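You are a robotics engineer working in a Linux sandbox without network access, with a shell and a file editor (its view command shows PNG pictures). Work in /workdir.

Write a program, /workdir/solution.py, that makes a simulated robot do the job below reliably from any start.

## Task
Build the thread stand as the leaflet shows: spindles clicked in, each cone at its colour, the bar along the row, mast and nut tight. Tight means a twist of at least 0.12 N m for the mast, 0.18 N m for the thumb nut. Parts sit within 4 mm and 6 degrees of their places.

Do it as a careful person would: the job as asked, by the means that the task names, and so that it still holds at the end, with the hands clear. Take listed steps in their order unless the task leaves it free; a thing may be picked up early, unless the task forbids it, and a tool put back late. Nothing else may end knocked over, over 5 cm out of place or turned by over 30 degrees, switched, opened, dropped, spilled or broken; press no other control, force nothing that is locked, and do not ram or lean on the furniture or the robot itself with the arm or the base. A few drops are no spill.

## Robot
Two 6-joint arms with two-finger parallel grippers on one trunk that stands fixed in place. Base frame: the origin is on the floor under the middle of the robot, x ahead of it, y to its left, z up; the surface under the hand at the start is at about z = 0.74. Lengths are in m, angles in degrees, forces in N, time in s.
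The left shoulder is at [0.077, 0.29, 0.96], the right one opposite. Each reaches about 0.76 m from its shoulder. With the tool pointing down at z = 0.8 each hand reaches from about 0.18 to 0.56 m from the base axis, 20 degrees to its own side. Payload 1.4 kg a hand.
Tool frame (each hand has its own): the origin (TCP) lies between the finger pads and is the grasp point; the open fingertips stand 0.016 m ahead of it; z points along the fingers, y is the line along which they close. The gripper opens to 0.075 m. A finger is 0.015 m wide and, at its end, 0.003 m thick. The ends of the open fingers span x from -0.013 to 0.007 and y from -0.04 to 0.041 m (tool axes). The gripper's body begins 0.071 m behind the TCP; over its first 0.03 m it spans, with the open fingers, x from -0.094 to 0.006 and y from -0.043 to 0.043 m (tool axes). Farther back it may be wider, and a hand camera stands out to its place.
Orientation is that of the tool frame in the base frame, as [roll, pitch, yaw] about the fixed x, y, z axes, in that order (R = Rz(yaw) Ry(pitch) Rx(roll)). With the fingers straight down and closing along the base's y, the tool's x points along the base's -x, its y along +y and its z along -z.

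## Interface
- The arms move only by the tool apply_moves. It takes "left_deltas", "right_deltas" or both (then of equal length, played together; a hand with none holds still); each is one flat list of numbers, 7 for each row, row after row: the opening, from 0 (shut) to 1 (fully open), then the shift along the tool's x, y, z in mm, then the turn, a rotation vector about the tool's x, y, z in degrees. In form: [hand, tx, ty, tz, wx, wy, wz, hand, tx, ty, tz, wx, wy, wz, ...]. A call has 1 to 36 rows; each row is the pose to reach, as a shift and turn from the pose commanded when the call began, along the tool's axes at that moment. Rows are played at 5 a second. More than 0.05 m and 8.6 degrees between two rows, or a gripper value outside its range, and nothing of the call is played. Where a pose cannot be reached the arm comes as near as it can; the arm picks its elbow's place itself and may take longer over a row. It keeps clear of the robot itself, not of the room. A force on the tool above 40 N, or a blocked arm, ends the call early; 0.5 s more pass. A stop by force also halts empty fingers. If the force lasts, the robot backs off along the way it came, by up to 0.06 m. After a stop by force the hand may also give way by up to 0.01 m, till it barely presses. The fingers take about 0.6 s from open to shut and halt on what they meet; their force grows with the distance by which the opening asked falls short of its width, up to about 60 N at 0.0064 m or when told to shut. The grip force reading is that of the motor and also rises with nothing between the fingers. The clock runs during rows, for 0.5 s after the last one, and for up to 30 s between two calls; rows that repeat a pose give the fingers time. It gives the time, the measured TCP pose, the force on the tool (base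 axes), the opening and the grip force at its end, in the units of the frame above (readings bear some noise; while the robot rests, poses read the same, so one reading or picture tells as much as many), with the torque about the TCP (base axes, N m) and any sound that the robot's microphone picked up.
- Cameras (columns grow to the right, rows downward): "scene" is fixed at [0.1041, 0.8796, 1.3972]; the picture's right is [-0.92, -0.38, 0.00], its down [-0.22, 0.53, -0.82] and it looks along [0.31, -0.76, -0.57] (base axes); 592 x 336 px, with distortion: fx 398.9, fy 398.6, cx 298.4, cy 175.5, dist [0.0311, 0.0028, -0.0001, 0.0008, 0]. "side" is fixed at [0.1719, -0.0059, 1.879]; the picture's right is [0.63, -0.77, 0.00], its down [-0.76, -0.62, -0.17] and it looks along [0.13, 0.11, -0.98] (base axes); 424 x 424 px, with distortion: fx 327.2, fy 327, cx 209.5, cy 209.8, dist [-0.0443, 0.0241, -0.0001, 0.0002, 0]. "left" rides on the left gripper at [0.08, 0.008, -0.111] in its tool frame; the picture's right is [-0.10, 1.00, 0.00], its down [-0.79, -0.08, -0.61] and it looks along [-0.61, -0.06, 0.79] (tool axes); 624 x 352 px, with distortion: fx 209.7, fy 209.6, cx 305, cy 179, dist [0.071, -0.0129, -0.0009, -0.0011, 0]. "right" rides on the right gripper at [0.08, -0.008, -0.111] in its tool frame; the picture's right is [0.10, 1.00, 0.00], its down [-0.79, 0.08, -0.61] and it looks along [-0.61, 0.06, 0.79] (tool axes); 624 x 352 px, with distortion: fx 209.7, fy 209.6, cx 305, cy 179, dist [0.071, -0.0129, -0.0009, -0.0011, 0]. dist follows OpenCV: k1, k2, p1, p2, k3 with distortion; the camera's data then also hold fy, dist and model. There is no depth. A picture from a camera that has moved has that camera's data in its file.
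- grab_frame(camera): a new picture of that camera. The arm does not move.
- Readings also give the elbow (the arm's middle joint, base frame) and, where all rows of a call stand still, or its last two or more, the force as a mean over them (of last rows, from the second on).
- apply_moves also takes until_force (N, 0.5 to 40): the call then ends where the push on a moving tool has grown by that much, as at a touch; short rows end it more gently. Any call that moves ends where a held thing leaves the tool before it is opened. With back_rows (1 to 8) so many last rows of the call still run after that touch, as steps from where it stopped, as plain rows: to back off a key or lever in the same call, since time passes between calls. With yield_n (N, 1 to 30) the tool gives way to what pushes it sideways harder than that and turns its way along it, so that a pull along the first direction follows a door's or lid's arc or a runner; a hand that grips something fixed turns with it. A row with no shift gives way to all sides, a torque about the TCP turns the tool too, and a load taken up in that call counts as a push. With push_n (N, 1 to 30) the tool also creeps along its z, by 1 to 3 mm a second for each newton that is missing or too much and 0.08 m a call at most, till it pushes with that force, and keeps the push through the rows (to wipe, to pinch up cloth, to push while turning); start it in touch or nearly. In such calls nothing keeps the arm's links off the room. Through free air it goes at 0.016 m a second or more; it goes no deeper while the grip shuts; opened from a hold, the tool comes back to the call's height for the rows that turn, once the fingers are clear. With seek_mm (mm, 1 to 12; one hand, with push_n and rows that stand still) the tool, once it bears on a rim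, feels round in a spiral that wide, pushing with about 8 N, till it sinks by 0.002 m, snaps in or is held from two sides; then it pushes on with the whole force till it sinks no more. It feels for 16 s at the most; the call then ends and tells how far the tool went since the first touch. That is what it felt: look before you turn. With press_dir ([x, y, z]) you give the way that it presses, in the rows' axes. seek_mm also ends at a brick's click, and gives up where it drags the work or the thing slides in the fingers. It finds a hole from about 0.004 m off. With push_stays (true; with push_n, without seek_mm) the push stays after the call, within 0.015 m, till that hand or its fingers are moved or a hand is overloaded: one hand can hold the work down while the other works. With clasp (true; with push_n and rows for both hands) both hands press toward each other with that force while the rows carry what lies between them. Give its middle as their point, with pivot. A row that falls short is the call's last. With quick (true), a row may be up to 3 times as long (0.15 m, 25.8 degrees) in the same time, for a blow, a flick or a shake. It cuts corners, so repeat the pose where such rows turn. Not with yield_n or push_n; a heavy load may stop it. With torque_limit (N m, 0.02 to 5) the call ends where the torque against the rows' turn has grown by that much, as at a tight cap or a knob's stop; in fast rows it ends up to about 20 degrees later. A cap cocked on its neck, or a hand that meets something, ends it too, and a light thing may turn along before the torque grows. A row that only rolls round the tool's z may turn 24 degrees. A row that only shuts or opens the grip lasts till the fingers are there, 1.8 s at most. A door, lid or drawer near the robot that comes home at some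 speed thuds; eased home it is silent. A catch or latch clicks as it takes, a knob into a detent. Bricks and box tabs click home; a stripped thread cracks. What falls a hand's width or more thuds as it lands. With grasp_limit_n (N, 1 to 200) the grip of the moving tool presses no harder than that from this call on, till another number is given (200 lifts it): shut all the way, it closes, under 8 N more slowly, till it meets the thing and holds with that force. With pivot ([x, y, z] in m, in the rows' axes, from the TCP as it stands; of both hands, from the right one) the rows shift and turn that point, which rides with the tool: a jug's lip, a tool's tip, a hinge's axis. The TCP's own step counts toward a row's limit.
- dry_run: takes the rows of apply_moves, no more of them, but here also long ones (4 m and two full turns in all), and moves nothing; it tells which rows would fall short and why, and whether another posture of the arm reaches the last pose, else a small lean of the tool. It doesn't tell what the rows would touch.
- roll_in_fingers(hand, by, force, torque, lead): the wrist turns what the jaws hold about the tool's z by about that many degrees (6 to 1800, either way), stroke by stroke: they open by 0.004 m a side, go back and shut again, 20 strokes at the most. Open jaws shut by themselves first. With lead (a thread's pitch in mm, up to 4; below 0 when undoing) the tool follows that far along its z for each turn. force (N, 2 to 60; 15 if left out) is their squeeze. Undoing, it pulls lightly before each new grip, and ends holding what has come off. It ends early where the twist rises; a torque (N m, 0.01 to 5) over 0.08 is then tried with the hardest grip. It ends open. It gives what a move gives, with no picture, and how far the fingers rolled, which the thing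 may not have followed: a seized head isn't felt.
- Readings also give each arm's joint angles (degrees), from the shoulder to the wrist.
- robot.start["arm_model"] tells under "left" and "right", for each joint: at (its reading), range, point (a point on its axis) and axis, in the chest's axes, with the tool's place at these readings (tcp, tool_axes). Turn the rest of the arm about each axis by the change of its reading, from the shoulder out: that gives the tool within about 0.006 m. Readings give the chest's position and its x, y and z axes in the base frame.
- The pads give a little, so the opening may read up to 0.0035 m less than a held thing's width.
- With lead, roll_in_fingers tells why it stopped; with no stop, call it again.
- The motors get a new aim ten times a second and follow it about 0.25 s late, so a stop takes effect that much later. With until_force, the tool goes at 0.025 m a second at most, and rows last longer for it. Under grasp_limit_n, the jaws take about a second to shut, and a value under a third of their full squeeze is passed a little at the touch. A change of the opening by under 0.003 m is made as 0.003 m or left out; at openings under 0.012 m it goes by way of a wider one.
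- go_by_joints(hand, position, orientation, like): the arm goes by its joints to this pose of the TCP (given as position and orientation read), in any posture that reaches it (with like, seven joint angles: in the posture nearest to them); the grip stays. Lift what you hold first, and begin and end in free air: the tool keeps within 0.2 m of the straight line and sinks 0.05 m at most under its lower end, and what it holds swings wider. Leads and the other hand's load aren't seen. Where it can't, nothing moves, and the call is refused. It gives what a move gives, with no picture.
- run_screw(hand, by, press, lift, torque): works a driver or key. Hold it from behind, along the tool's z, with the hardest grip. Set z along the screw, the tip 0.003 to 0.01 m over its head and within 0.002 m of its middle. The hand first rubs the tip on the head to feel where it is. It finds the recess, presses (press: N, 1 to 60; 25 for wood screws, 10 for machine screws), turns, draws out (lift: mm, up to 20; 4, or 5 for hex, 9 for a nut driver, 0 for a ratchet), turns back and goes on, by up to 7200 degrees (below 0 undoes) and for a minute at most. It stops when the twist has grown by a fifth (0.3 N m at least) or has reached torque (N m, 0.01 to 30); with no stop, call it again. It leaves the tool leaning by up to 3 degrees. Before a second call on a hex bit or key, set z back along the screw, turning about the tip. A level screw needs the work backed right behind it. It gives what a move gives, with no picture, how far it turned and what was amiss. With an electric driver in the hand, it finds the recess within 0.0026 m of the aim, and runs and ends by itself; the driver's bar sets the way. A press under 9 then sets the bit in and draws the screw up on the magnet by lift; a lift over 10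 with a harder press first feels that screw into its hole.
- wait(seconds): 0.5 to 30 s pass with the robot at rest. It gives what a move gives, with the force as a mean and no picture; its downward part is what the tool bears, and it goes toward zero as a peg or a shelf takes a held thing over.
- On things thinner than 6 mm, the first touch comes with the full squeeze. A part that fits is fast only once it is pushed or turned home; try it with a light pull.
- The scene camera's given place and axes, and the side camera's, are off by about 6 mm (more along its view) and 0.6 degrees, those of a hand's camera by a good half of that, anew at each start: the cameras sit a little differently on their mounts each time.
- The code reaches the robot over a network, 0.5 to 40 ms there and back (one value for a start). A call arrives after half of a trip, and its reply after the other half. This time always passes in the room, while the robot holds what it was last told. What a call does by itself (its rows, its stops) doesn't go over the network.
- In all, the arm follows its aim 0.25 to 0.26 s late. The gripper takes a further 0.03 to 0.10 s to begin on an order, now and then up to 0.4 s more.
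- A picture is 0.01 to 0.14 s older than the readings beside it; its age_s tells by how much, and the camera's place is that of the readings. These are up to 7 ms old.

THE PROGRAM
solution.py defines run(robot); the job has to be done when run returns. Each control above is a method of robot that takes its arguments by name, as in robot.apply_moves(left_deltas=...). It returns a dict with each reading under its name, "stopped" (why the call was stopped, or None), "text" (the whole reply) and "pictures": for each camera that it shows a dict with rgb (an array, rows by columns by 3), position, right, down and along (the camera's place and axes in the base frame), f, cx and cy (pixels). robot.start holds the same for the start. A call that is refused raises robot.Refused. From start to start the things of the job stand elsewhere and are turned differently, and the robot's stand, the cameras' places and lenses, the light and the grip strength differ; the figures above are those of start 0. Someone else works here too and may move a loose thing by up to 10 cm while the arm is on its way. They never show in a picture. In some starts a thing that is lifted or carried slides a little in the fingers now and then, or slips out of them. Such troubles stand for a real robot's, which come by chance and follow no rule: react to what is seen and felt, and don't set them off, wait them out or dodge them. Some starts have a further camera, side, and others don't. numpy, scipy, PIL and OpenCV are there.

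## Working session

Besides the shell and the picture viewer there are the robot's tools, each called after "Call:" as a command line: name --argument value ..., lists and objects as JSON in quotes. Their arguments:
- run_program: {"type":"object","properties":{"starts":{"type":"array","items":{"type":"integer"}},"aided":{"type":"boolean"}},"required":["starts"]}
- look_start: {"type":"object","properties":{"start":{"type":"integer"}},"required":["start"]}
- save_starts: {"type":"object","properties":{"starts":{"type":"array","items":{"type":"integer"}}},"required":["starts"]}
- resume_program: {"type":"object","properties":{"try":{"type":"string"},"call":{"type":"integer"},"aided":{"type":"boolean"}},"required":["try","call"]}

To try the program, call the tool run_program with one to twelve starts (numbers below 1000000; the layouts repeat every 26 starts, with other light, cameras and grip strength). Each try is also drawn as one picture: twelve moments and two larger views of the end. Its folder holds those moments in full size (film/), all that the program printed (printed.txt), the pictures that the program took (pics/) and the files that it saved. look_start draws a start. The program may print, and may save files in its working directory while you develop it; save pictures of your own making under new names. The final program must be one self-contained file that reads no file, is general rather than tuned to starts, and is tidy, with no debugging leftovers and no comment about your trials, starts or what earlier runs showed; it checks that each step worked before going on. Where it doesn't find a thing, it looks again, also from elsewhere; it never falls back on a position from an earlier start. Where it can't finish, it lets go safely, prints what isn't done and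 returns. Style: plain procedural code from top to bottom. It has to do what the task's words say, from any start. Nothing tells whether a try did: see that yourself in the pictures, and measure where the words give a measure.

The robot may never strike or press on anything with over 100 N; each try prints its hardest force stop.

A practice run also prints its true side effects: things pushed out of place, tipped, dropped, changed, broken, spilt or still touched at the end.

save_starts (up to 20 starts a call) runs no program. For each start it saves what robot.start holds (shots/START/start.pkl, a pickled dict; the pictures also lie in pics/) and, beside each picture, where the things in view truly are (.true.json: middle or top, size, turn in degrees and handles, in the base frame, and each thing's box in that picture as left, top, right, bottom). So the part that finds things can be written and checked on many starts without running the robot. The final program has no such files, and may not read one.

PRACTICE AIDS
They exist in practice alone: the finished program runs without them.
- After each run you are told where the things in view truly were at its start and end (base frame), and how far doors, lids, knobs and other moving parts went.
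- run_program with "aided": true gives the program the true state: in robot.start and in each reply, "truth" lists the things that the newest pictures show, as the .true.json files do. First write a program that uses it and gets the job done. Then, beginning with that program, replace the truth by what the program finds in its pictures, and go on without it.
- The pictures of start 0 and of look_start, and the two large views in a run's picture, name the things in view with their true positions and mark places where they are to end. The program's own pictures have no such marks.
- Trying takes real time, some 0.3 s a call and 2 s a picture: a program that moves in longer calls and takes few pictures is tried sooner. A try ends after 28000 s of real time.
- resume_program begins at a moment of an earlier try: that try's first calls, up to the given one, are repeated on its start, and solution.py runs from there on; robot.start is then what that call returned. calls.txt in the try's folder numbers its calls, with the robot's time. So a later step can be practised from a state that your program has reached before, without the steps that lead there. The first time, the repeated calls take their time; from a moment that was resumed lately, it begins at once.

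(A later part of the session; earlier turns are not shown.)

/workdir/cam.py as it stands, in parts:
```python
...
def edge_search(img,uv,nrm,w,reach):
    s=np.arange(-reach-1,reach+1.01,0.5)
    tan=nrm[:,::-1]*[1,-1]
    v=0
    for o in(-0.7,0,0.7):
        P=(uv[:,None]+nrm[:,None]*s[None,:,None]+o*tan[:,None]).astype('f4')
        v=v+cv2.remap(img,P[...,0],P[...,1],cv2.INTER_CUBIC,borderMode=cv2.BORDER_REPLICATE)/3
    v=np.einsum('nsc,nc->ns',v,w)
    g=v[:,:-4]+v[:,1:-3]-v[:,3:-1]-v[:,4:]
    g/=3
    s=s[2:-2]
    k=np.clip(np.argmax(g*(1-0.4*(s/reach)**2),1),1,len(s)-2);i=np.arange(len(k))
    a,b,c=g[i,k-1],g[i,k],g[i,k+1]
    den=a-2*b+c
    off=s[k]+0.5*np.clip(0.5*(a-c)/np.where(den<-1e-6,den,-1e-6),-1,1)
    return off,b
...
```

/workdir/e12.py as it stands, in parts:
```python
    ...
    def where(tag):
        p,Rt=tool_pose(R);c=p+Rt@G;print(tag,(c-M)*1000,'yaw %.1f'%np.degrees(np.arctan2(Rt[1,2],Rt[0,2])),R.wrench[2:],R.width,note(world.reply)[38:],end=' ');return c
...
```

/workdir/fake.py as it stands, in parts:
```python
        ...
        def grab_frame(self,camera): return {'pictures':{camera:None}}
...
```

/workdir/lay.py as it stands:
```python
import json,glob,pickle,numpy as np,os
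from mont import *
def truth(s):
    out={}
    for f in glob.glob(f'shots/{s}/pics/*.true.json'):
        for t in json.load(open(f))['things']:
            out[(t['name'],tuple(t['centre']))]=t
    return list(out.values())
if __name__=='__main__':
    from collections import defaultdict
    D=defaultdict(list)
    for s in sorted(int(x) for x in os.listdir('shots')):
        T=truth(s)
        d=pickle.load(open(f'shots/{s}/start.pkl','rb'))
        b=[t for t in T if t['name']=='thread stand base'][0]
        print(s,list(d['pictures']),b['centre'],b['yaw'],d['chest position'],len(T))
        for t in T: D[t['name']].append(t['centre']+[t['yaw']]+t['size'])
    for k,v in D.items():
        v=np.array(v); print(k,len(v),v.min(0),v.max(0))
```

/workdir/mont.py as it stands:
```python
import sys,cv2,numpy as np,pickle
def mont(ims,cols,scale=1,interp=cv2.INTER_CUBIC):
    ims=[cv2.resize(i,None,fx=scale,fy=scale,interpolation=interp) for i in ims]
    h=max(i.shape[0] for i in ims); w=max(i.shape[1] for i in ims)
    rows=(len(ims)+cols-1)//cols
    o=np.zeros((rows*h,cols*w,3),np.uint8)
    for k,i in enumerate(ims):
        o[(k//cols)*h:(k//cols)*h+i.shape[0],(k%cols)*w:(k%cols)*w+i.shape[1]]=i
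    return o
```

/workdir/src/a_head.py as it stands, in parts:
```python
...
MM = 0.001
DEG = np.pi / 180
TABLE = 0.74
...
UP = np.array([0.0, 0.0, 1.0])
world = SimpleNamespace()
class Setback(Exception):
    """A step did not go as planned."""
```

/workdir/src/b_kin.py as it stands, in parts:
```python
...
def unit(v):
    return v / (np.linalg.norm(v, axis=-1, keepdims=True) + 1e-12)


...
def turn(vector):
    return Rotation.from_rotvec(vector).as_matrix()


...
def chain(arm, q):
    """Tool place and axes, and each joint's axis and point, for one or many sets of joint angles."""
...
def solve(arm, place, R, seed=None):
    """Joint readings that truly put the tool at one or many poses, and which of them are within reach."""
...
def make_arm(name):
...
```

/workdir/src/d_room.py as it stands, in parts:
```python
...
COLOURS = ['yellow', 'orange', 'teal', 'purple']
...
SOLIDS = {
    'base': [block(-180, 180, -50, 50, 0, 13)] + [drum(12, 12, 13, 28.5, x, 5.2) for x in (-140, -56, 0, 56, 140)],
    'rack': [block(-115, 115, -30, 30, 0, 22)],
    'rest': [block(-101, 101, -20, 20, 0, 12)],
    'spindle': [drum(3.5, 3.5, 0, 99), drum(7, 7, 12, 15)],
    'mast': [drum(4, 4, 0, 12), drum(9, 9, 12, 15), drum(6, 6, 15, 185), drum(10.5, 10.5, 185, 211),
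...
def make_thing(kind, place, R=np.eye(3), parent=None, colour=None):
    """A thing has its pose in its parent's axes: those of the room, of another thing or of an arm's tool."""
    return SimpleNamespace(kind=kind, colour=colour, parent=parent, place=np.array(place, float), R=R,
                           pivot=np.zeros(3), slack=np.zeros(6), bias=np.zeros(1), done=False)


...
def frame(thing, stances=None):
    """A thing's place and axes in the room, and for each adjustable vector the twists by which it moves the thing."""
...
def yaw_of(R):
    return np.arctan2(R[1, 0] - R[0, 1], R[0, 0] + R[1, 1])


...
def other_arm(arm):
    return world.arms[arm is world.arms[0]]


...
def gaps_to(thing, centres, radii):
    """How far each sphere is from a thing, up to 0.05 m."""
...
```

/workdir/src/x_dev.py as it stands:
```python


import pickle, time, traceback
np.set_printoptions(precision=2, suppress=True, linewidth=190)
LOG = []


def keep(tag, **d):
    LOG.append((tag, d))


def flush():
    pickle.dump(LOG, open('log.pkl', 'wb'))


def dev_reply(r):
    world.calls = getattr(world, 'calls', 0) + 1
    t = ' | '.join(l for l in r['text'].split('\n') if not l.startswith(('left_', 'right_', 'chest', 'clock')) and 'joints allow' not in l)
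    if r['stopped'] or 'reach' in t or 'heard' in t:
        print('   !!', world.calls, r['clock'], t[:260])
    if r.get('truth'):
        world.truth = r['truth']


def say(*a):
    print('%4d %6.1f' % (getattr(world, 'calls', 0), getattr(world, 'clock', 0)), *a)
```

View /workdir/v/a.png

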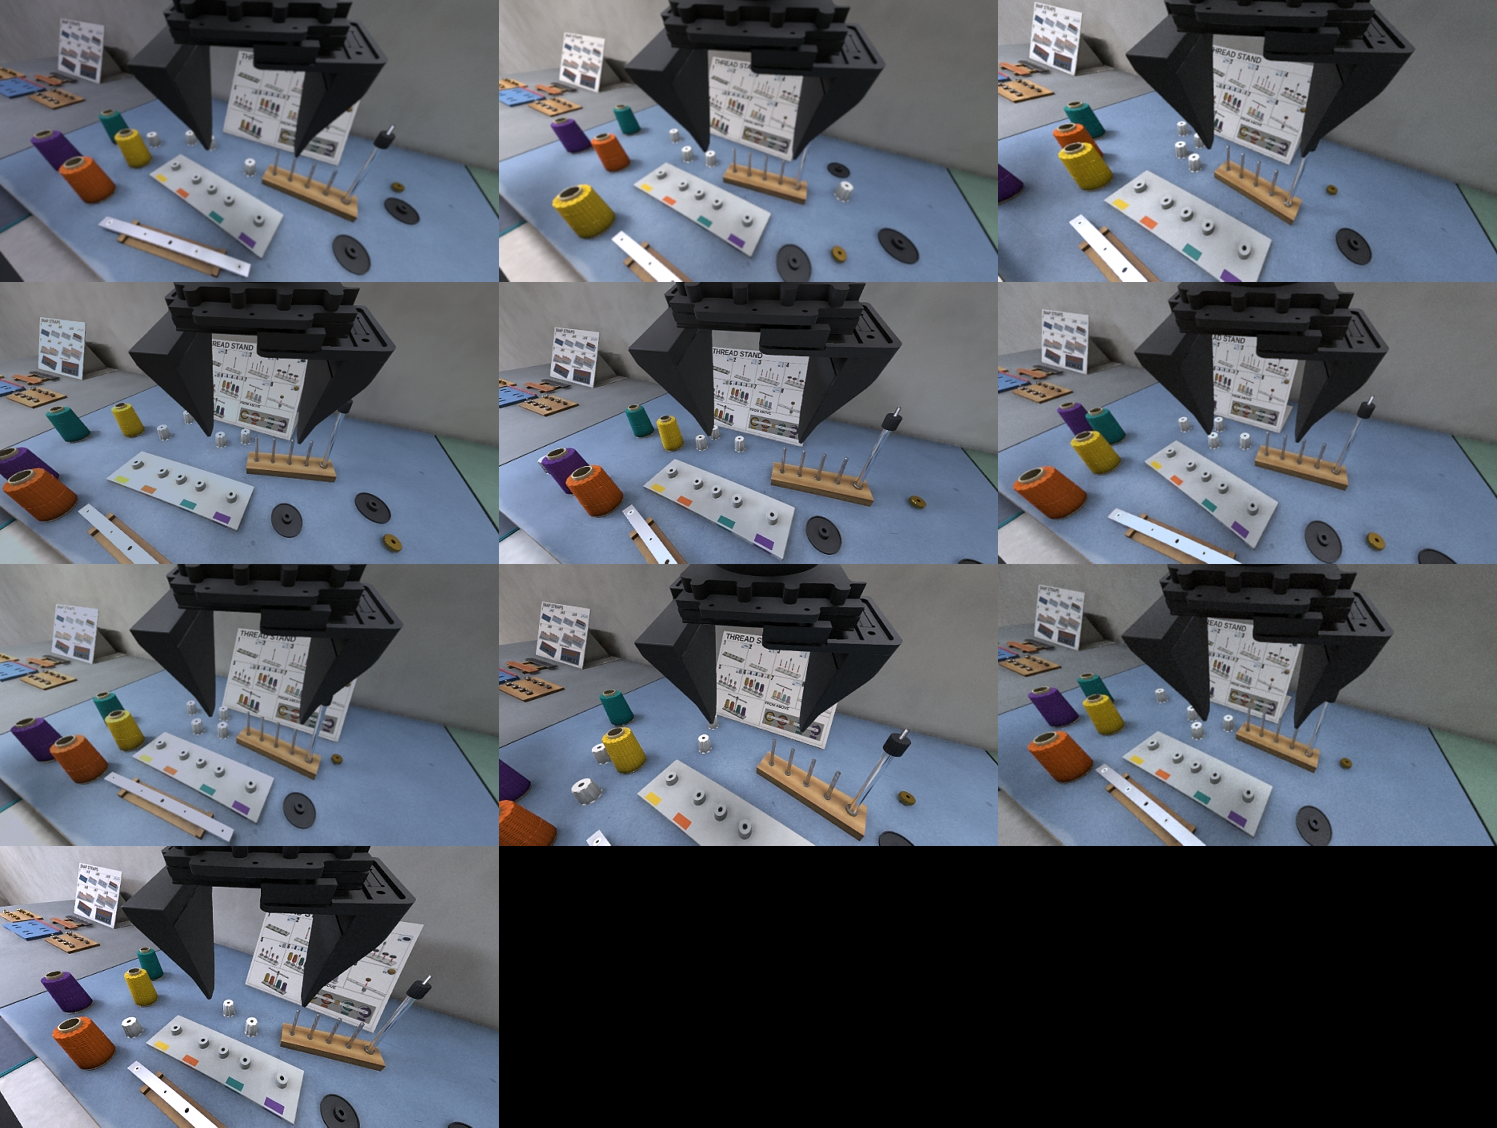

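```bash
cd /workdir; export OMP_NUM_THREADS=1 OPENBLAS_NUM_THREADS=1; cat > src/e_sight.py <<'E'


# ---------------------------------------------------------------- pictures, and fitting outlines to them

PLAY = np.array([0.15, 0.05, 0.05, 0.08, 0.2, 0.2]) * DEG
FINGER_EDGE = np.array([(-37.4, 1.3, -20), (-7.1, -0.1, 14.2), (4.6, 0.3, 16.2), (5.7, 2.6, 15.7), (5.8, 7.5, -11.8),
                        (5.9, 17, -35)]) * MM

# How red, green and blue step up from outside an edge to inside it; all zero where either way is possible.
STEPS = {'any': (0, 0, 0), 'dark': (-0.35, -0.35, -0.3), 'bright': (0.3, 0.3, 0.4), 'plate': (1, 0, -0.3),
         'wood': (1, 0, -0.8), 'brass': (0.6, 0.4, -1), 'yellow': (0.5, 0.5, -1), 'orange': (1, -0.5, -0.5),
         'teal': (-1, 0.5, 0.5), 'purple': (0.5, -1.2, 0.7)}
LABEL_STEPS = [(0.2, 0.2, -1), (0.5, -0.2, -0.8), (-1, 0, 0), (0, -1, 0)]

# Flat rectangles: step, middle x and y, half length, half width, height.
RECTANGLES = {
    'base': [(STEPS['plate'], 0, 0, 179.2, 49.6, 13)] + [
        (step, x, -39.3, 17.85, 6.85, 13) for step, x in zip(LABEL_STEPS, (-140, -56, 56, 140))],
    'rack': [(STEPS['wood'], 0, 0, 115, 30, 22)],
    'bar': [(STEPS['bright'], 0, 0, 158, 9, 8)]}
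# Round bodies: step, radius and height below, radius and height above, which ends show, middle x and y.
ROUNDS = {
    'base': [('dark', 3.85, 28.5, 3.85, 28.5, 'both', x, 5.2) for x in (-140, -56, 0, 56, 140)],
    'bar': [('dark', 3.5, 8, 3.5, 8, 'both', 0, 0)] + [('dark', 2, 8.5, 2, 8.5, 'both', x, 0) for x in (-140, -56, 56, 140)],
    'spindle': [('any', 3.5, 18, 3.5, 97.5, 'top', 0, 0), ('any', 7, 12, 7, 15, 'both', 0, 0),
                ('any', 3.5, 0.5, 3.5, 9, 'foot', 0, 0)],
    'mast': [('dark', 10.5, 185, 10.5, 211, 'both', 0, 0), ('any', 6, 20, 6, 180, '', 0, 0),
             ('any', 3, 215, 3, 229.5, 'top', 0, 0), ('any', 9, 12, 9, 15, 'both', 0, 0),
             ('any', 4, 0.5, 4, 9, 'foot', 0, 0)],
    'dish': [('dark', 33, 0, 33, 4, 'both', 0, 0)],
    'adapter': [('any', 17.5, 0, 14.5, 42, 'both', 0, 0), ('dark', 4, 42, 4, 42, 'both', 0, 0)],
    'cone': [('colour', 30.5, 8, 25, 103, 'both', 0, 0), ('dark', 12.3, 113, 12.3, 113, 'both', 0, 0)],
    'nut': [('brass', 12.2, 4, 12.2, 14, 'both', 0, 0)]}


def mount_camera(arm):
    picture = world.robot.start['pictures'][arm.name]
    p, R, _, _ = chain(arm, arm.q)
    left, _, right = np.linalg.svd(np.array([picture['right'], picture['down'], picture['along']]).T)
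    arm.camera = make_thing('camera', R.T @ (picture['position'] - p), R.T @ left @ right, arm)
    arm.focal = np.array([picture['f'], picture.get('fy', picture['f'])])
    arm.centre = np.array([picture['cx'], picture['cy']])
    arm.dist = np.array(picture.get('dist', np.zeros(5)))
    arm.gain = np.ones(3) / 150


def look(arm):
    rgb = world.robot.grab_frame(camera=arm.name)['pictures'][arm.name]['rgb']
    view = SimpleNamespace(arm=arm, rgb=rgb, stances={each.name: each.stance for each in world.arms})
    dev_look(view)  # DEV
    return view


def image_of(view):
    """The picture with the light and the colour cast evened out."""
    return (view.rgb * view.arm.gain).astype(np.float32)


def project(arm, points):
    """Pixels of points given in the camera's axes."""
    x, y = np.moveaxis(points[..., :2] / np.maximum(points[..., 2:], 0.2 * np.linalg.norm(points, axis=-1, keepdims=True)), -1, 0)
    k1, k2, p1, p2, _ = arm.dist
    r2 = np.minimum(x * x + y * y, 3.5)
    k = 1 + k1 * r2 + k2 * r2 * r2
    return np.stack([x * k + 2 * p1 * x * y + p2 * (r2 + 2 * x * x),
                     y * k + p1 * (r2 + 2 * y * y) + 2 * p2 * x * y], -1) * arm.focal + arm.centre


def sample(image, pixels):
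    return cv2.remap(image, pixels.astype(np.float32), None, cv2.INTER_LINEAR, borderMode=cv2.BORDER_REPLICATE)


def edge_piece(points, inside, step, eye):
    """Resamples a polyline every few pixels: rows of point, direction, a point inside the shape, colour step."""
    along = np.r_[0, np.cumsum(np.linalg.norm(np.diff(unit(points - eye), axis=0), axis=1))]
    count = int(np.clip(along[-1] / 0.016, 2, 36))
    at = (np.arange(count) + 0.5)[:, None] / count * along[-1] + [-1e-4, 1e-4]
    before, after = np.stack([np.interp(at.T, along, column) for column in points.T], -1)
    return np.hstack([(before + after) / 2, unit(after - before), np.tile([*inside, *step], (count, 1))])


def outline(thing, eye):
    """The edges that a thing shows to an eye, both in the thing's own axes."""
    pieces = []
    if thing.kind.startswith('finger'):
        edge = FINGER_EDGE * [1, 1 if thing.kind == 'finger+' else -1, 1]
        pieces += [edge_piece(edge[i:i + 2], edge[[0, 2, 5]].mean(0), STEPS['dark'], eye) for i in range(5)]
    for step, *size in RECTANGLES.get(thing.kind, []):
        x, y, length, width, z = np.array(size) * MM
        corners = [x, y, z] + np.array([[-1, -1, 0], [1, -1, 0], [1, 1, 0], [-1, 1, 0], [-1, -1, 0]]) * [length, width, 0]
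        pieces += [edge_piece(np.linspace(a, b, 12), (x, y, z), step, eye) for a, b in zip(corners, corners[1:])]
    for step, r0, z0, r1, z1, ends, x, y in ROUNDS.get(thing.kind, []):
        step = STEPS[thing.colour if step == 'colour' else step]
        r0, z0, r1, z1, x, y = np.array([r0, z0, r1, z1, x, y]) * MM
        heading = np.arctan2(eye[1] - y, eye[0] - x)
        radius_at_eye = r0 + (r1 - r0) * (eye[2] - z0) / max(z1 - z0, MM)
        half = np.arccos(np.clip(radius_at_eye / np.hypot(eye[0] - x, eye[1] - y), -0.95, 0.95))
        near, far = heading + np.linspace(-half, half, 17), heading + np.linspace(half, 2 * np.pi - half, 17)
        foot, top = (np.c_[x + r * np.cos(a), y + r * np.sin(a), np.full(17, z)] for r, z, a in (
            (r0, z0, near if eye[2] > z0 else far), (r1, z1, far if eye[2] > z1 else near)))
        lines = [foot] * (ends in ('foot', 'both')) + [top] * (ends in ('top', 'both'))
        if z1 - z0 > 5 * MM:
            lines += [np.linspace([x + r0 * np.cos(a), y + r0 * np.sin(a), z0],
                                  [x + r1 * np.cos(a), y + r1 * np.sin(a), z1], 12) for a in near[[0, -1]]]
        pieces += [edge_piece(line, (x, y, (z0 + z1) / 2), step, eye) for line in lines]
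    return np.vstack(pieces)


def fingers_of(arm, width):
    return [make_thing(kind, [0, side * width / 2, 0], parent=arm) for kind, side in (('finger+', 1), ('finger-', -1))]


def screens(view, eye_arm=None):
    """All that may stand in the way of sight, with its pose at the time of the picture."""
    things = [thing for thing in world.things if thing.kind != 'zone'] + [make_thing('palm', np.zeros(3), parent=other_arm(view.arm))]
    for arm in world.arms:
        things += fingers_of(arm, view.stances[arm.name].width)
    return [(thing, *frame(thing, view.stances)[:2]) for thing in things]


def hidden(points, eye, blockers, owner=None):
    """Which points cannot be seen from the eye; the thing that they belong to counts a little smaller."""
    covered = np.zeros(len(points), bool)
    stop = 1 - 6 * MM / np.linalg.norm(points - eye, axis=1)
    for thing, p, R in blockers:
        origin, rays = (eye - p) @ R, (points - eye) @ R
        margin = -0.8 * MM if thing is owner else 1.2 * MM
        for shape in SOLIDS[thing.kind]:
            rate = rays @ shape.planes[:, :3].T + 1e-12
            crossing = (margin - shape.planes[:, 3] - shape.planes[:, :3] @ origin) / rate
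            covered |= np.where(rate < 0, crossing, 0).max(1) < np.minimum(np.where(rate > 0, crossing, 1).min(1), stop)
    return covered


def visible_edges(view, thing, blockers):
    """A thing's edges in a picture: pixel, outward normal, colour step, and how twists shift them along the normal."""
    eye, axes, camera_levers = frame(view.arm.camera, view.stances)
    p, R, levers = frame(thing, view.stances)
    edges = outline(thing, (eye - p) @ R)
    points = edges[:, :3] @ R.T + p
    seen = (points - eye) @ axes
    pixels = project(view.arm, seen)
    ok = (pixels > 3).all(1) & (pixels < np.array(view.rgb.shape[1::-1]) - 4).all(1) & (seen[:, 2] > 0.03)
    if not thing.kind.startswith('finger'):
        ok[ok] = ~hidden(points[ok], eye, blockers, thing)
    edges, points, seen, pixels = edges[ok], points[ok], seen[ok], pixels[ok]
    slopes = (project(view.arm, seen[:, None] + 1e-5 * axes) - pixels[:, None]) / 1e-5
    normals = unit(np.einsum('nk,nkp->np', edges[:, 3:6] @ R.T, slopes))[:, ::-1] * [1, -1]
    pull = np.einsum('nkp,np->nk', slopes, normals)
    outward = np.sign((pull * ((edges[:, :3] - edges[:, 6:9]) @ R.T)).sum(1))[:, None]
    pull = pull * outward
    return SimpleNamespace(view=view, thing=thing, pixels=pixels, normals=normals * outward, steps=edges[:, 9:],
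                           points=points, own=edges[:, :3], rows=np.c_[pull, np.cross(points, pull)],
                           levers=levers + [(vector, -twists) for vector, twists in camera_levers])


def contrast(change, steps):
    signed = np.einsum('nsc,nc->ns', change, steps)
    return np.where(steps.any(1)[:, None], signed, 0.6 * np.linalg.norm(change, axis=2))


def nearest_edges(image, edges, reach):
    """How far along its normal each edge truly lies, and how sure that is."""
    places = np.arange(-reach - 1.5, reach + 1.51, 0.5)
    line = edges.pixels[:, None] + edges.normals[:, None] * places[:, None]
    across = edges.normals[:, None, ::-1] * [0.8, -0.8]
    colours = (sample(image, line - across) + sample(image, line) + sample(image, line + across)) / 3
    strength = contrast((colours[:, :-4] + colours[:, 1:-3] - colours[:, 3:-1] - colours[:, 4:]) / 2, edges.steps)
    middle = strength[:, 1:-1]
    peak = (middle >= strength[:, :-2]) & (middle > strength[:, 2:])
    best = np.argmax(peak * np.sqrt(np.clip(middle, 0, 0.4)) * (1 - 0.5 * (places[3:-3] / reach) ** 2), axis=1)
    row = np.arange(len(best))
    a, b, c = (strength[row, best + k] for k in range(3))
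    offset = places[3:-3][best] + 0.25 * (c - a) / np.maximum(2 * b - a - c, 1e-6)
    sureness = peak[row, best] * np.clip((b - 0.02) / 0.06, 0, 1)
    return np.where(sureness > 0, offset, 0), sureness


def best_shift(image, group, reach):
    """The shift in the picture that lays these edges on the most contrast."""
    pixels, normals, steps = (np.vstack([getattr(edges, name) for edges in group]) for name in ('pixels', 'normals', 'steps'))
    stride, gap = (1, 1.2) if reach < 20 else (2, 2)
    shifts = np.mgrid[-reach:reach + 1:stride, -reach:reach + 1:stride].reshape(2, -1).T
    moved = pixels[:, None] + shifts
    change = sample(image, moved - gap * normals[:, None]) - sample(image, moved + gap * normals[:, None])
    score = np.sqrt(np.clip(contrast(change, steps) - 0.02, 0, 0.25)).sum(0)
    return shifts[np.argmax(score * (1 - 0.12 * (shifts ** 2).sum(1) / reach ** 2))]


def root_of(thing):
    return root_of(thing.parent) if hasattr(thing.parent, 'kind') else thing


def fit(sightings, free, reaches=(12, 4, 2.5, 1.5, 1.5)):
    """Adjusts the free vectors, each given with its doubt, till the things' outlines lie on the pictures' edges.

    sightings are pairs of a view and the things to look for in it. A reach over 6 pixels shifts whole outlines.
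    Returns the edges, each with how well the picture bears it out.
    """
    free = list({id(vector): (vector, doubt) for vector, doubt in free}.values())
    ends = np.cumsum([0] + [len(vector) for vector, _ in free])
    columns = {id(vector): slice(a, b) for (vector, _), a, b in zip(free, ends, ends[1:])}
    firmness = 1 / np.concatenate([np.broadcast_to(doubt, len(vector)) for vector, doubt in free]) ** 2
    images = [image_of(view) for view, _ in sightings]
    for reach in reaches:
        found = []
        for (view, things), image in zip(sightings, images):
            blockers = screens(view)
            seen = [edges for edges in (visible_edges(view, thing, blockers) for thing in things) if len(edges.pixels)]
            shifts = {}
            for edges in seen:
                root = root_of(edges.thing)
                if reach <= 6:
                    edges.offset, edges.sureness = nearest_edges(image, edges, reach)
                    continue
                if id(root) not in shifts:
                    shifts[id(root)] = best_shift(image, [e for e in seen if root_of(e.thing) is root], reach)
                edges.offset, edges.sureness = edges.normals @ shifts[id(root)], np.full(len(edges.pixels), 0.03)
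            found += seen
        if not found:
            return []
        for edges in found:
            edges.offset = edges.offset - edges.thing.bias[0]
            edges.slopes = np.zeros((len(edges.rows), ends[-1]))
            for vector, effect in [(v, edges.rows @ twists) for v, twists in edges.levers] + [(edges.thing.bias, 1.0)]:
                if id(vector) in columns:
                    edges.slopes[:, columns[id(vector)]] += effect
        slopes = np.vstack([edges.slopes for edges in found])
        offsets, sureness = (np.concatenate([getattr(edges, name) for edges in found]) for name in ('offset', 'sureness'))
        now = np.concatenate([vector for vector, _ in free])
        change = np.zeros(len(now))
        for spread in np.array([2, 1, 0.5, 0.3, 0.3]) * reach:
            weighted = slopes.T * (sureness / 0.7 ** 2 / (1 + ((offsets - slopes @ change) / spread) ** 2))
            change = np.linalg.solve(weighted @ slopes + np.diag(firmness), weighted @ offsets - firmness * now)
        for vector, _ in free:
            vector += change[columns[id(vector)]]
    for edges in found:
        edges.borne = edges.sureness * (np.abs(edges.offset - edges.slopes @ change) < 0.8)
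    return found


def support(found, thing, view=None):
    """The share of a thing's visible outline that the pictures bear out."""
    borne = [edges.borne for edges in found if edges.thing is thing and (view is None or edges.view is view)]
    return sum(b.sum() for b in borne) / (sum(len(b) for b in borne) + 6)
E
cat > src/f_find.py <<'E'


# ---------------------------------------------------------------- finding things on the table

CELL = 3 * MM
GRID = np.stack(np.meshgrid(np.arange(0.12, 0.82, CELL), np.arange(-0.66, 0.72, CELL), indexing='ij'), -1)
TABLE_COLOUR = np.array([0.78, 0.89, 1.0])
# Each paint's redness and yellowness, their spread, and its least and greatest brightness.
PAINTS = {'table': (-0.038, -0.06, 0.04, 0.5, 1.7), 'grey': (0.002, 0.014, 0.04, 0.56, 3), 'dark': (0, 0, 0.06, 0, 0.62),
          'wood': (0.095, 0.16, 0.07, 0.3, 3), 'brass': (0.085, 0.25, 0.1, 0.3, 3), 'yellow': (0.085, 0.33, 0.11, 0.4, 3),
          'orange': (0.28, 0.29, 0.13, 0.4, 3), 'teal': (-0.27, -0.11, 0.14, 0.2, 3), 'purple': (0.125, -0.14, 0.09, 0.2, 3)}


def disc(inner, outer):
    return lambda x, y: (np.hypot(x, y) >= inner) & (np.hypot(x, y) <= outer)


def oblong(length, width, hollow=None, at=(0, 0)):
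    def covers(x, y):
        beyond = np.maximum(np.abs(x - at[0]) - length, np.abs(y - at[1]) - width)
        return (beyond <= 0) & (beyond >= -(hollow or np.inf))
    return covers


# What shows where a thing stands: paint, height, region (mm), and whether the paint is there or absent.
STENCILS = {
    'base': [('grey', 12, oblong(172, 44), True), ('grey', 12, oblong(200, 70, 14), False)] + [
        (colour, 12, oblong(22, 10, at=(x, -39)), True) for colour, x in zip(COLOURS, (-140, -56, 56, 140))],
    'rack': [('wood', 22, oblong(113, 28), True), ('wood', 4, oblong(113, 28), True),
             ('wood', 22, oblong(127, 42, 10), False), ('free', 0, oblong(135, 50, 14), True)],
    'bar': [('grey', 22, oblong(156, 7), True), ('grey', 22, oblong(170, 22, 10), False),
            ('wood', 4, oblong(100, 20), True)],
    'dish': [('dark', 4, disc(0, 31), True), ('dark', 4, disc(36, 44), False), ('free', 0, disc(38, 48), True)],
    'adapter': [('grey', 42, disc(4, 13), True), ('grey', 22, disc(0, 14), True), ('grey', 4, disc(0, 16), True),
                ('free', 0, disc(0, 14), False), ('free', 0, disc(24, 34), True)],
    'cone': [('colour', 22, disc(0, 27), True), ('colour', 90, disc(14, 24), True), ('free', 0, disc(38, 50), True)],
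    'nut': [('brass', 12, disc(3, 11), True), ('brass', 4, disc(0, 10), True), ('free', 0, disc(18, 28), True)]}


def table_pixels(view, height):
    """Where the cells of the grid at a height lie in a picture, and how much that picture counts for each."""
    eye, axes, _ = frame(view.arm.camera, view.stances)
    seen = (np.dstack([GRID, np.full(GRID.shape[:2], TABLE + height * MM)]) - eye) @ axes
    pixels = project(view.arm, seen).astype(np.float32)
    half = view.stances[view.arm.name].width / 2
    hand = np.array([(x, side * (y + half), z) for side in (1, -1) for x, y, z in (
        (0.009, 0.007, 0.02), (0.009, 0.036, -0.058), (-0.09, 0.036, -0.058))])
    mask = np.ones(view.rgb.shape[:2], np.float32)
    corners = project(view.arm, (hand - view.arm.camera.place) @ view.arm.camera.R)
    cv2.fillConvexPoly(mask, cv2.convexHull(np.vstack([corners, corners + [0, 300]]).astype(np.int32)), 0)
    return pixels, cv2.remap(mask, pixels, None, cv2.INTER_NEAREST) * (seen[..., 2] > 0.05) / (seen ** 2).sum(2)


def balance(arm, views):
    """Sets a camera's gains so that the table gets its standard colour."""
    middle = (np.abs(GRID - [0.42, 0]) < [0.2, 0.45]).all(2)
    colours = []
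    for view in views:
        pixels, weight = table_pixels(view, 0)
        colours.append(sample(view.rgb, pixels)[middle & (weight > 0)].astype(float))
    colours = np.vstack(colours)
    hues = colours / (colours.sum(1, keepdims=True) + 1)
    arm.gain = TABLE_COLOUR / np.median(colours[np.abs(hues - np.median(hues, 0)).max(1) < 0.015], 0)


def likeness(image, paint):
    redness, yellowness, spread, darkest, brightest = PAINTS[paint]
    r, g, b = np.moveaxis(cv2.GaussianBlur(image, (0, 0), 0.6), 2, 0)
    total, bright = r + g + b + 0.15, np.maximum(np.maximum(r, g), b)
    off = (((r - g) / total - redness) ** 2 + (((r + g) / 2 - b) / total - yellowness) ** 2) / spread ** 2
    return (np.exp(-off * off) * np.clip(np.minimum(bright - darkest, brightest - bright) / 0.12 + 0.5, 0, 1)).astype(np.float32)


def chart(views):
    """Maps of the table, by paint and height, of how far the pictures agree that the paint is there."""
    wanted = {(paint, height) for stencil in STENCILS.values() for name, height, _, _ in stencil
              for paint in (COLOURS if name == 'colour' else [name]) if name != 'free'}
    heights = {height for _, height in wanted} | {0}
    sums = dict.fromkeys(wanted, 0)
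    weights = dict.fromkeys(heights, 1.0)
    free = np.zeros(GRID.shape[:2])
    for view in views:
        image = image_of(view)
        paints = {paint: likeness(image, paint) for paint in PAINTS}
        for height in heights:
            pixels, weight = table_pixels(view, height)
            weights[height] = weights[height] + weight
            for paint, _ in (key for key in wanted if key[1] == height):
                sums[paint, height] = sums[paint, height] + weight * sample(paints[paint], pixels)
            if height == 0:
                free = np.maximum(free, (weight > 0) * sample(paints['table'], pixels))
    return {('free', 0): free, **{key: total / weights[key[1]] for key, total in sums.items()}}


def match(maps, kind, colour=None):
    """For each cell, how well a thing of this kind fits there, and at which yaw."""
    reach = 72 if kind in RECTANGLES else 17
    x, y = np.mgrid[-reach:reach + 1, -reach:reach + 1] * CELL / MM
    yaws = np.arange(-135, -44, 2.0) * DEG if kind in RECTANGLES else np.zeros(1)
    scores = np.ones((len(yaws), *GRID.shape[:2]), np.float32)
    for score, yaw in zip(scores, yaws):
        for paint, height, region, present in STENCILS[kind]:
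            kernel = region(x * np.cos(yaw) + y * np.sin(yaw), y * np.cos(yaw) - x * np.sin(yaw)).astype(np.float32)
            share = cv2.filter2D(maps[colour if paint == 'colour' else paint, height].astype(np.float32), -1,
                                 kernel / kernel.sum(), borderType=cv2.BORDER_CONSTANT)
            score *= np.clip(share if present else 1 - share, 0.03, 1)
    return scores.max(0) ** (1 / len(STENCILS[kind])), yaws[scores.argmax(0)]


def spot(maps, kind, colour=None, count=1, known=()):
    """The best fitting things of a kind that do not stand where known ones do, each with its score."""
    scores, yaws = match(maps, kind, colour)
    cells = np.dstack([GRID, np.full(GRID.shape[:2], TABLE + 8 * MM)])
    found = []
    for thing in known:
        scores[gaps_to(thing, cells, np.array(0.0)) < 12 * MM] = 0
    for _ in range(count):
        best = np.unravel_index(scores.argmax(), scores.shape)
        thing = make_thing(kind, [*GRID[best], TABLE + (14 * MM if kind == 'bar' else 0)], turn(yaws[best] * UP), colour=colour)
        thing.score = scores[best]
        scores[np.linalg.norm(GRID - GRID[best], axis=2) < 0.04] = 0
        found.append(thing)
    return found
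E
cat >> src/x_dev.py <<'E'


def dev_look(view):
    world.calls = getattr(world, 'calls', 0) + 1
    view.call = world.calls
E
cat > off.py <<'E'
"offline helpers"
import sys,pickle,glob,numpy as np,cv2,types,os
from mont import mont
NS=types.SimpleNamespace
def load(parts='abcdefx'):
    S=types.ModuleType('S');sys.modules['S']=S
    for f in sorted(glob.glob('/workdir/src/*.py')):
        if os.path.basename(f)[0] in parts: exec(compile(open(f).read(),f,'exec'),S.__dict__)
    return S
def init(S,start):
    w=S.world;w.robot=NS(start=start);w.heard=[];w.random=np.random.default_rng(0)
    w.arms=S.make_arm('left'),S.make_arm('right');w.trunk=S.make_thing('trunk',[0,0,S.TABLE]);w.things=[]
    for a in w.arms:S.mount_camera(a)
def oldviews(S,L):
    A={a.name:a for a in S.world.arms}
    return [NS(arm=A[d['cam']],rgb=d['pic']['rgb'],tag=t,truth=d.get('truth'),stances={n:NS(arm=A[n],q=d['q'][n],width=d['w'][n],play=np.zeros(6)) for n in A}) for t,d in L if 'pic' in d]
def overlay(S,view,found,s=2,box=None,text=''):
    im=(S.image_of(view)*150).clip(0,255).astype('u1')[...,::-1];im=cv2.resize(im,None,fx=s,fy=s,interpolation=cv2.INTER_CUBIC)
    for e in found:
        if e.view is view:
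            for u,b in zip(e.pixels,getattr(e,'borne',np.ones(len(e.pixels)))):cv2.circle(im,tuple(int(round((x+.5)*s-.5)) for x in u),1,(0,255,0) if b>.4 else (0,0,255),-1)
    im=im[::-1,::-1]
    if box: x,y,w,h=[int(v*s) for v in box];im=im[y:y+h,x:x+w]
    im=im.copy();cv2.putText(im,text,(5,18),0,0.55,(0,255,255),2);return im
E
cat > t2.py <<'E'
from off import *
from lay import truth
import time
S=load()
for s in range(1,11):
    L=pickle.load(open(f'runs/037_start{s}/log.pkl','rb'));init(S,L[0][1]['start']);V=oldviews(S,L);t=time.time()
    b=[t for t in truth(s) if 'base' in t['name']][0]
    for a in S.world.arms:
        vs=[v for v in V if v.arm is a];S.balance(a,vs);out=[]
        for v in (vs[2],vs[5]):
            th=S.spot(S.chart([v]),'base')[0];out.append('%.2f %s %.0f'%(th.score,((th.place-b['centre'])[:2]*1000).round(),S.yaw_of(th.R)/S.DEG-b['yaw']))
        print(s,a.name,out,end=' ')
    print(round(time.time()-t,1))
E
python t2.py
```

```text
1 left ['0.34 [-51.  23.] 0', '0.34 [-33.  44.] -4'] 1 right ['0.33 [21. -4.] -2', '0.34 [12. 11.] -2'] 8.0
2 left ['0.41 [-20.  12.] -1', '0.40 [-11.  15.] -1'] 2 right ['0.31 [ 1. -6.] -5', '0.31 [ -5. -12.] -1'] 8.0
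3 left ['0.40 [-6. 20.] -2', '0.29 [3. 2.] -2'] 3 right ['0.34 [24. 41.] -2', '0.37 [ 0. 32.] -2'] 8.2
4 left ['0.38 [ -8. -16.] 5', '0.18 [-32.   2.] 1'] 4 right ['0.19 [-23. -13.] 1', '0.19 [-14. -13.] 1'] 8.2
5 left ['0.44 [-20.  -7.] -1', '0.45 [-20.   8.] -1'] 5 right ['0.38 [-35. -19.] 1', '0.41 [-20. -25.] 1'] 11.8
6 left ['0.36 [-18.   4.] -2', '0.39 [-12.  10.] -2'] 6 right ['0.32 [ -6. -17.] 2', '0.37 [3. 1.] 2'] 10.5
7 left ['0.40 [-5.  6.] -1', '0.39 [1. 0.] -1'] 7 right ['0.18 [-20. -15.] -1', '0.19 [-14. -21.] -1'] 8.1
8 left ['0.27 [-27.   3.] 0', '0.27 [-27.  18.] 0'] 8 right ['0.46 [-27.  -6.] 0', '0.19 [-15. -12.] 6'] 8.0
9 left ['0.36 [-13.   8.] 0', '0.35 [-10.  14.] 0'] 9 right ['0.39 [-7. 11.] 0', '0.40 [-13.   5.] 0'] 8.0
10 left ['0.30 [ 41. -48.] 5', '0.40 [ -7. -27.] 5'] 10 right ['0.41 [26.  6.] -7', '0.45 [2. 9.] -5'] 10.4
```

```bash
cd /workdir; export OMP_NUM_THREADS=1 OPENBLAS_NUM_THREADS=1; cat > src/g_survey.py <<'E'


# ---------------------------------------------------------------- survey and calibration

FIXED = 1e-6


def calibrate(views, reaches):
    """Fits joint offsets, camera mounts and the base's pose to these pictures; returns those that show the base."""
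    base = world.base
    free = [(base.slack, [0.05, 0.05, FIXED, FIXED, FIXED, 6 * DEG]), (base.bias, 0.3)]
    sightings = [(view, [base]) for view in views]
    for arm in world.arms:
        free += [(arm.zero, 2.2 * DEG), (arm.shift, 10 * MM), (arm.camera.slack, [3.5 * MM] * 3 + [0.35 * DEG] * 3)]
        sightings += [(view, fingers_of(arm, view.stances[arm.name].width)) for view in views if view.arm is arm][:2]
    free += [(view.stances[view.arm.name].play, PLAY) for view in views]
    found = fit(sightings, free, reaches)
    dev_fit('calibrate', found)  # DEV
    return [view for view in views if support(found, base, view) > 0.4]


def shows_base(view):
    return len(visible_edges(view, world.base, screens(view)).pixels) > 70


def find_base(views):
    """Finds the base plate in each arm's pictures and makes both arms agree on where it is."""
    world.base, anchors = None, []
    for arm in world.arms:
        own = [view for view in views if view.arm is arm]
        balance(arm, own)
        seen, view = max(((spot(chart([view]), 'base')[0], view) for view in own), key=lambda pair: pair[0].score)
        if seen.score < 0.15:
            raise Setback(f'the {arm.name} camera does not find the base')
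        world.base = world.base or seen
        p, R, _ = frame(world.base)
        swing = yaw_of(R) - yaw_of(seen.R)
        foot = arm.point[0] + arm.shift
        arm.zero[0] += swing * arm.axis[0, 2]
        arm.shift += p - foot - turn(swing * UP) @ (seen.place - foot)
        anchors.append(view)
        calibrate(anchors, (12, 6, 5, 4, 3, 2))
    return calibrate([view for view in views if shows_base(view)], (26, 6, 4, 3, 2))
E
cat >> src/x_dev.py <<'E'


def dev_fit(tag, found):
    world.found = found
E
cat > t3.py <<'E'
from off import *
from lay import truth
import time
S=load('abcdefgx');w=S.world;run=sys.argv[1];ims=[]
for s in eval(sys.argv[2]):
    L=pickle.load(open(f'runs/{run}_start{s}/log.pkl','rb'));init(S,L[0][1]['start']);V=oldviews(S,L);t=time.time()
    T=truth(s);b=[t for t in T if 'base' in t['name']][0]
    good=S.find_base(V);n0=len([v for v in V if S.shows_base(v)]);good=S.calibrate(good,(3,2,1.5,1.5))
    p,R,_=S.frame(w.base);dy=S.yaw_of(R)-b['yaw']*S.DEG
    print(s,n0,len(good),'base',((p-b['centre'])[:2]*1000).round(),round(dy/S.DEG,1),'sup',round(np.mean([S.support(w.found,w.base,v) for v in good]),2),'fing',np.round([e.borne.mean() for e in w.found if 'fing' in e.thing.kind][::2],1),round(time.time()-t))
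    m=S.chart(V);known=[w.base];out=''
    for kind,col,n in [('rack',None,1),('bar',None,1)]+[('cone',c,1) for c in S.COLOURS]+[('dish',None,4),('adapter',None,4),('nut',None,1)]:
        F=S.spot(m,kind,col,n+1,known);known+=F[:n];tt=[t for t in T if t['name'].endswith(kind) and (col is None or col in t['name'])]
        out+=' %s'%(col or kind)[:4]
        for f in F[:n]:
            q=S.turn(-dy*S.UP)@(f.place-p)+b['centre'];out+=' %.2f'%f.score+('/%.0f'%(min(np.linalg.norm((q-t['centre'])[:2]) for t in tt)*1000) if tt else '')
        out+='(%.2f)'%F[n].score
    print('   ',out)
    if len(ims)<2:
        im=np.dstack([m['free',0]*.6,m['grey',22],m['dark',4]*.6+m['wood',22]]).clip(0,1)[::-1,::-1];ims.append((im*255).astype('u1'))
cv2.imwrite('v/a.png',mont(ims,2,2))
E
python t3.py 037 "range(1,11)"
```

```text
1 7 7 base [  2. -12.] -2.1 sup 0.93 fing [1. 1. 1. 1.] 29
     rack 0.81(0.71) bar 0.61/3(0.54) yell 0.88/3(0.49) oran 0.85/1(0.56) teal 0.78/6(0.46) purp 0.71/2(0.46) dish 0.98/3 0.97/2 0.97/2 0.93/4(0.57) adap 0.96/1 0.95/5 0.94/3 0.86/109(0.83) nut 0.69(0.43)
2 7 7 base [-0. -4.] -0.8 sup 0.94 fing [1. 1. 1. 1.] 29
     rack 0.82(0.73) bar 0.58/1(0.53) yell 0.85/5(0.56) oran 0.83/3(0.46) teal 0.80/8(0.51) purp 0.77/2(0.54) dish 0.98/2 0.97/4 0.96/3 0.92/5(0.54) adap 0.94/4 0.94/5 0.94/4 0.92/3(0.79) nut 0.82(0.38)
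3 7 7 base [-11.  -5.] -1.2 sup 0.92 fing [1. 1. 1. 1.] 31
     rack 0.84(0.74) bar 0.55/3(0.50) yell 0.84/2(0.46) oran 0.75/1(0.39) teal 0.80/3(0.50) purp 0.71/14(0.33) dish 0.97/2 0.97/1 0.95/4 0.84/3(0.56) adap 0.96/4 0.95/3 0.95/3 0.95/4(0.85) nut 0.79(0.37)
4 7 7 base [1. 1.] -0.9 sup 0.93 fing [1.  0.9 1.  1. ] 29
     rack 0.83(0.75) bar 0.47/4(0.44) yell 0.81/5(0.48) oran 0.77/10(0.49) teal 0.83/4(0.49) purp 0.56/8(0.41) dish 0.98/1 0.98/3 0.98/4 0.97/0(0.54) adap 0.93/2 0.91/3 0.91/4 0.90/3(0.85) nut 0.81(0.56)
5 6 6 base [5. 2.] 0.1 sup 0.95 fing [1. 1. 1. 1.] 29
     rack 0.81(0.74) bar 0.53/2(0.50) yell 0.89/3(0.55) oran 0.81/3(0.53) teal 0.85/2(0.57) purp 0.71/3(0.42) dish 0.98/1 0.96/2 0.94/4 0.93/0(0.55) adap 0.93/4 0.92/2 0.90/1 0.86/126(0.79) nut 0.79(0.47)
6 7 7 base [-6. -4.] -1.1 sup 0.94 fing [1.  1.  1.  0.8] 28
     rack 0.81(0.71) bar 0.53/2(0.49) yell 0.86/4(0.49) oran 0.81/8(0.50) teal 0.83/1(0.48) purp 0.79/6(0.47) dish 0.98/2 0.97/2 0.97/3 0.94/1(0.55) adap 0.95/5 0.95/4 0.94/3 0.93/4(0.85) nut 0.83(0.38)
7 7 7 base [-2. -1.] 0.1 sup 0.93 fing [1. 1. 1. 1.] 28
     rack 0.80(0.71) bar 0.59/1(0.55) yell 0.80/4(0.45) oran 0.80/3(0.45) teal 0.78/2(0.49) purp 0.69/2(0.45) dish 0.98/1 0.97/2 0.97/4 0.94/2(0.55) adap 0.93/3 0.93/4 0.93/3 0.91/1(0.84) nut 0.70(0.45)
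8 5 5 base [3. 0.] 0.3 sup 0.95 fing [1.  0.9 1.  1. ] 34
     rack 0.83(0.74) bar 0.55/3(0.50) yell 0.87/3(0.49) oran 0.76/10(0.55) teal 0.83/4(0.50) purp 0.76/6(0.44) dish 0.96/3 0.96/2 0.94/5 0.93/4(0.54) adap 0.95/1 0.93/1 0.93/2 0.89/3(0.84) nut 0.78(0.41)
9 7 7 base [-3. -4.] -0.4 sup 0.95 fing [1. 1. 1. 1.] 29
     rack 0.80(0.71) bar 0.60/1(0.55) yell 0.86/1(0.48) oran 0.80/2(0.49) teal 0.75/9(0.45) purp 0.83/3(0.52) dish 0.97/2 0.97/3 0.97/4 0.97/1(0.55) adap 0.96/2 0.96/5 0.95/0 0.93/3(0.86) nut 0.82(0.42)
10 6 6 base [-8.  3.] -0.2 sup 0.95 fing [1.  1.  1.  0.9] 31
     rack 0.83(0.75) bar 0.64/1(0.58) yell 0.87/3(0.50) oran 0.83/7(0.53) teal 0.82/2(0.53) purp 0.79/2(0.50) dish 0.98/2 0.97/1 0.95/2 0.94/4(0.55) adap 0.96/2 0.95/2 0.94/1 0.87/1(0.84) nut 0.88(0.39)
```

View /workdir/v/a.png

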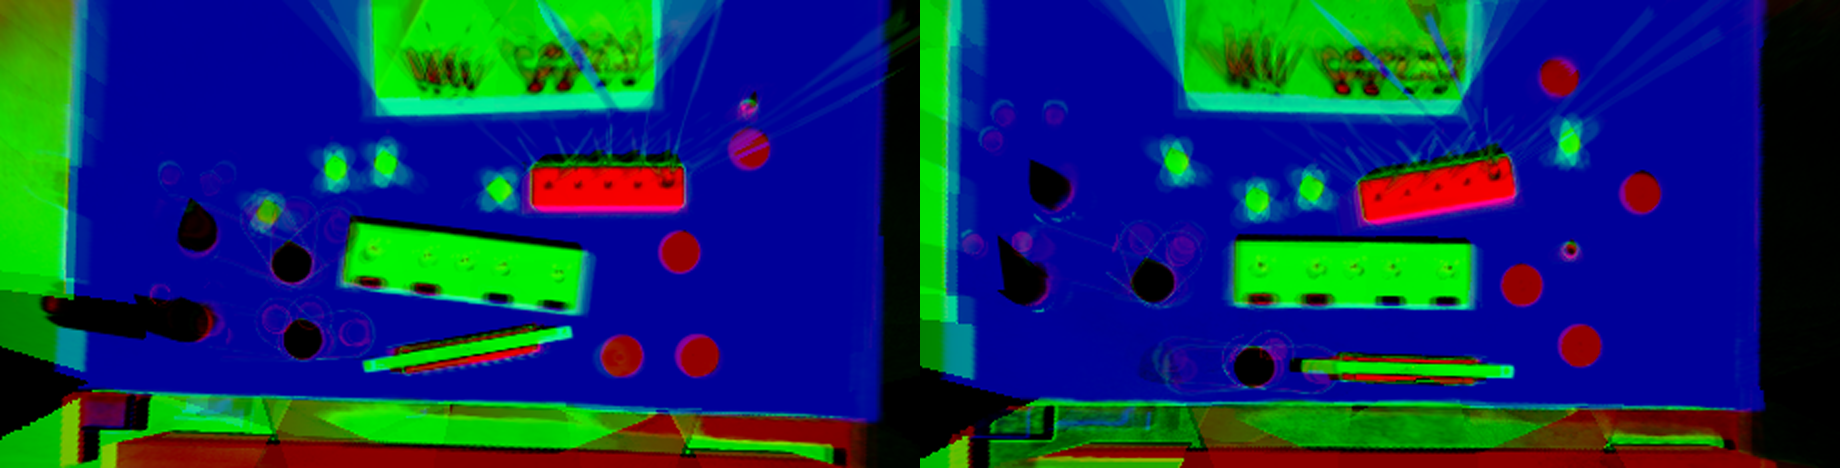

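```bash
cd /workdir; export OMP_NUM_THREADS=1 OPENBLAS_NUM_THREADS=1; cat > t4.py <<'E'
from off import *
import time
S=load('abcdefgx');w=S.world
for s in (1,5):
    L=pickle.load(open(f'runs/037_start{s}/log.pkl','rb'));init(S,L[0][1]['start']);V=oldviews(S,L)
    good=S.find_base(V);good=S.calibrate(good,(3,2,1.5,1.5));A={a.name:a for a in w.arms}
    L=pickle.load(open(f'runs/009_start{s}/log.pkl','rb'))
    low=[NS(arm=A[t],rgb=r['pictures'][t]['rgb'],stances={n:NS(arm=A[n],q=r['q'] if n==t else A[n].q+[0,-1,0,0,0,0],width=r[n+'_width'],play=np.zeros(6)) for n in A}) for t,r in L[1:] if t in A]
    low=[v for v in low if S.shows_base(v)]
    for rnd in range(2):
        p,R,_=S.frame(w.base)
        for a in w.arms:
            E=[]
            for v in [v for v in low if v.arm is a][1::2]:
                b=S.make_thing('base',p,R);f=S.fit([(v,[b])],[(b.slack,[.01]*3+[.03]*3),(b.bias,.3)],(14,5,3,2,1.5))
                if S.support(f,b)>.6:E.append(b.slack*np.r_[[1000]*3,[57.3]*3])
            print(s,rnd,a.name,len(E),np.mean(E,0),np.std(E,0),'zero',a.zero/S.DEG,a.shift*1000,a.camera.slack[:3]*1000)
        add=[v for a in w.arms for v in [v for v in low if v.arm is a][::4][:6]]
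        good=S.calibrate(good+add,(12,4,3,2,1.5,1.5))
E
python t4.py
```

```text
1 0 left 15 [ 2.58  1.67 -0.15 -0.41 -0.39 -0.03] [1.62 1.32 0.51 0.24 0.21 0.11] zero [ 1.8  -1.23 -1.41 -4.55 -0.9   0.67] [-9.06  0.3  -5.66] [-1.54 -2.03 -3.77]
1 0 right 15 [ 0.05 -0.35 -0.27 -0.4   0.23 -0.04] [0.95 0.95 0.62 0.15 0.11 0.11] zero [-1.97 -1.77  1.23  1.67 -0.69 -2.12] [ 7.65  1.95 -1.67] [-2.28 -4.91 -0.35]
1 1 left 15 [ 0.64 -0.65 -0.52 -0.37 -0.2  -0.01] [1.04 0.93 0.74 0.14 0.21 0.11] zero [ 1.81 -1.21 -0.26 -5.42 -0.87  0.6 ] [-8.95  0.99 -0.73] [-2.45 -2.84 -3.66]
1 1 right 15 [ 0.19 -0.48  0.54 -0.23  0.11 -0.03] [1.04 0.78 0.56 0.12 0.11 0.14] zero [-1.92 -1.46  0.59  1.97 -0.64 -2.43] [ 7.5   1.25 -2.18] [-1.84 -5.   -0.49]
5 0 left 15 [ 1.66 -0.3  -0.37 -0.45 -0.45  0.05] [1.57 0.72 0.81 0.2  0.27 0.06] zero [-0.26 -1.52 -0.1  -1.38  0.86  0.83] [-0.58 -1.11 -4.28] [0.15 1.18 4.62]
5 0 right 15 [-2.69  0.42  0.67 -0.59  0.52 -0.09] [1.37 0.57 0.83 0.17 0.22 0.11] zero [-0.36 -0.99 -0.8  -1.46 -0.98  0.75] [-0.42  1.34 -3.16] [ 1.07 -2.01  2.7 ]
5 1 left 15 [ 1.02 -0.53 -0.21 -0.28 -0.23 -0.01] [1.32 0.7  0.75 0.17 0.35 0.09] zero [-0.   -1.71  0.02 -1.1   1.13  1.11] [-0.08  0.28 -4.57] [-0.27  0.54  4.61]
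5 1 right 15 [ 0.22 -0.94  0.05 -0.39  0.05 -0.08] [1.26 0.69 1.35 0.17 0.23 0.15] zero [ 0.09 -0.62 -0.33 -2.05 -0.74  0.51] [-0.9  -0.13  0.79] [ 2.1  -2.56  2.66]
```

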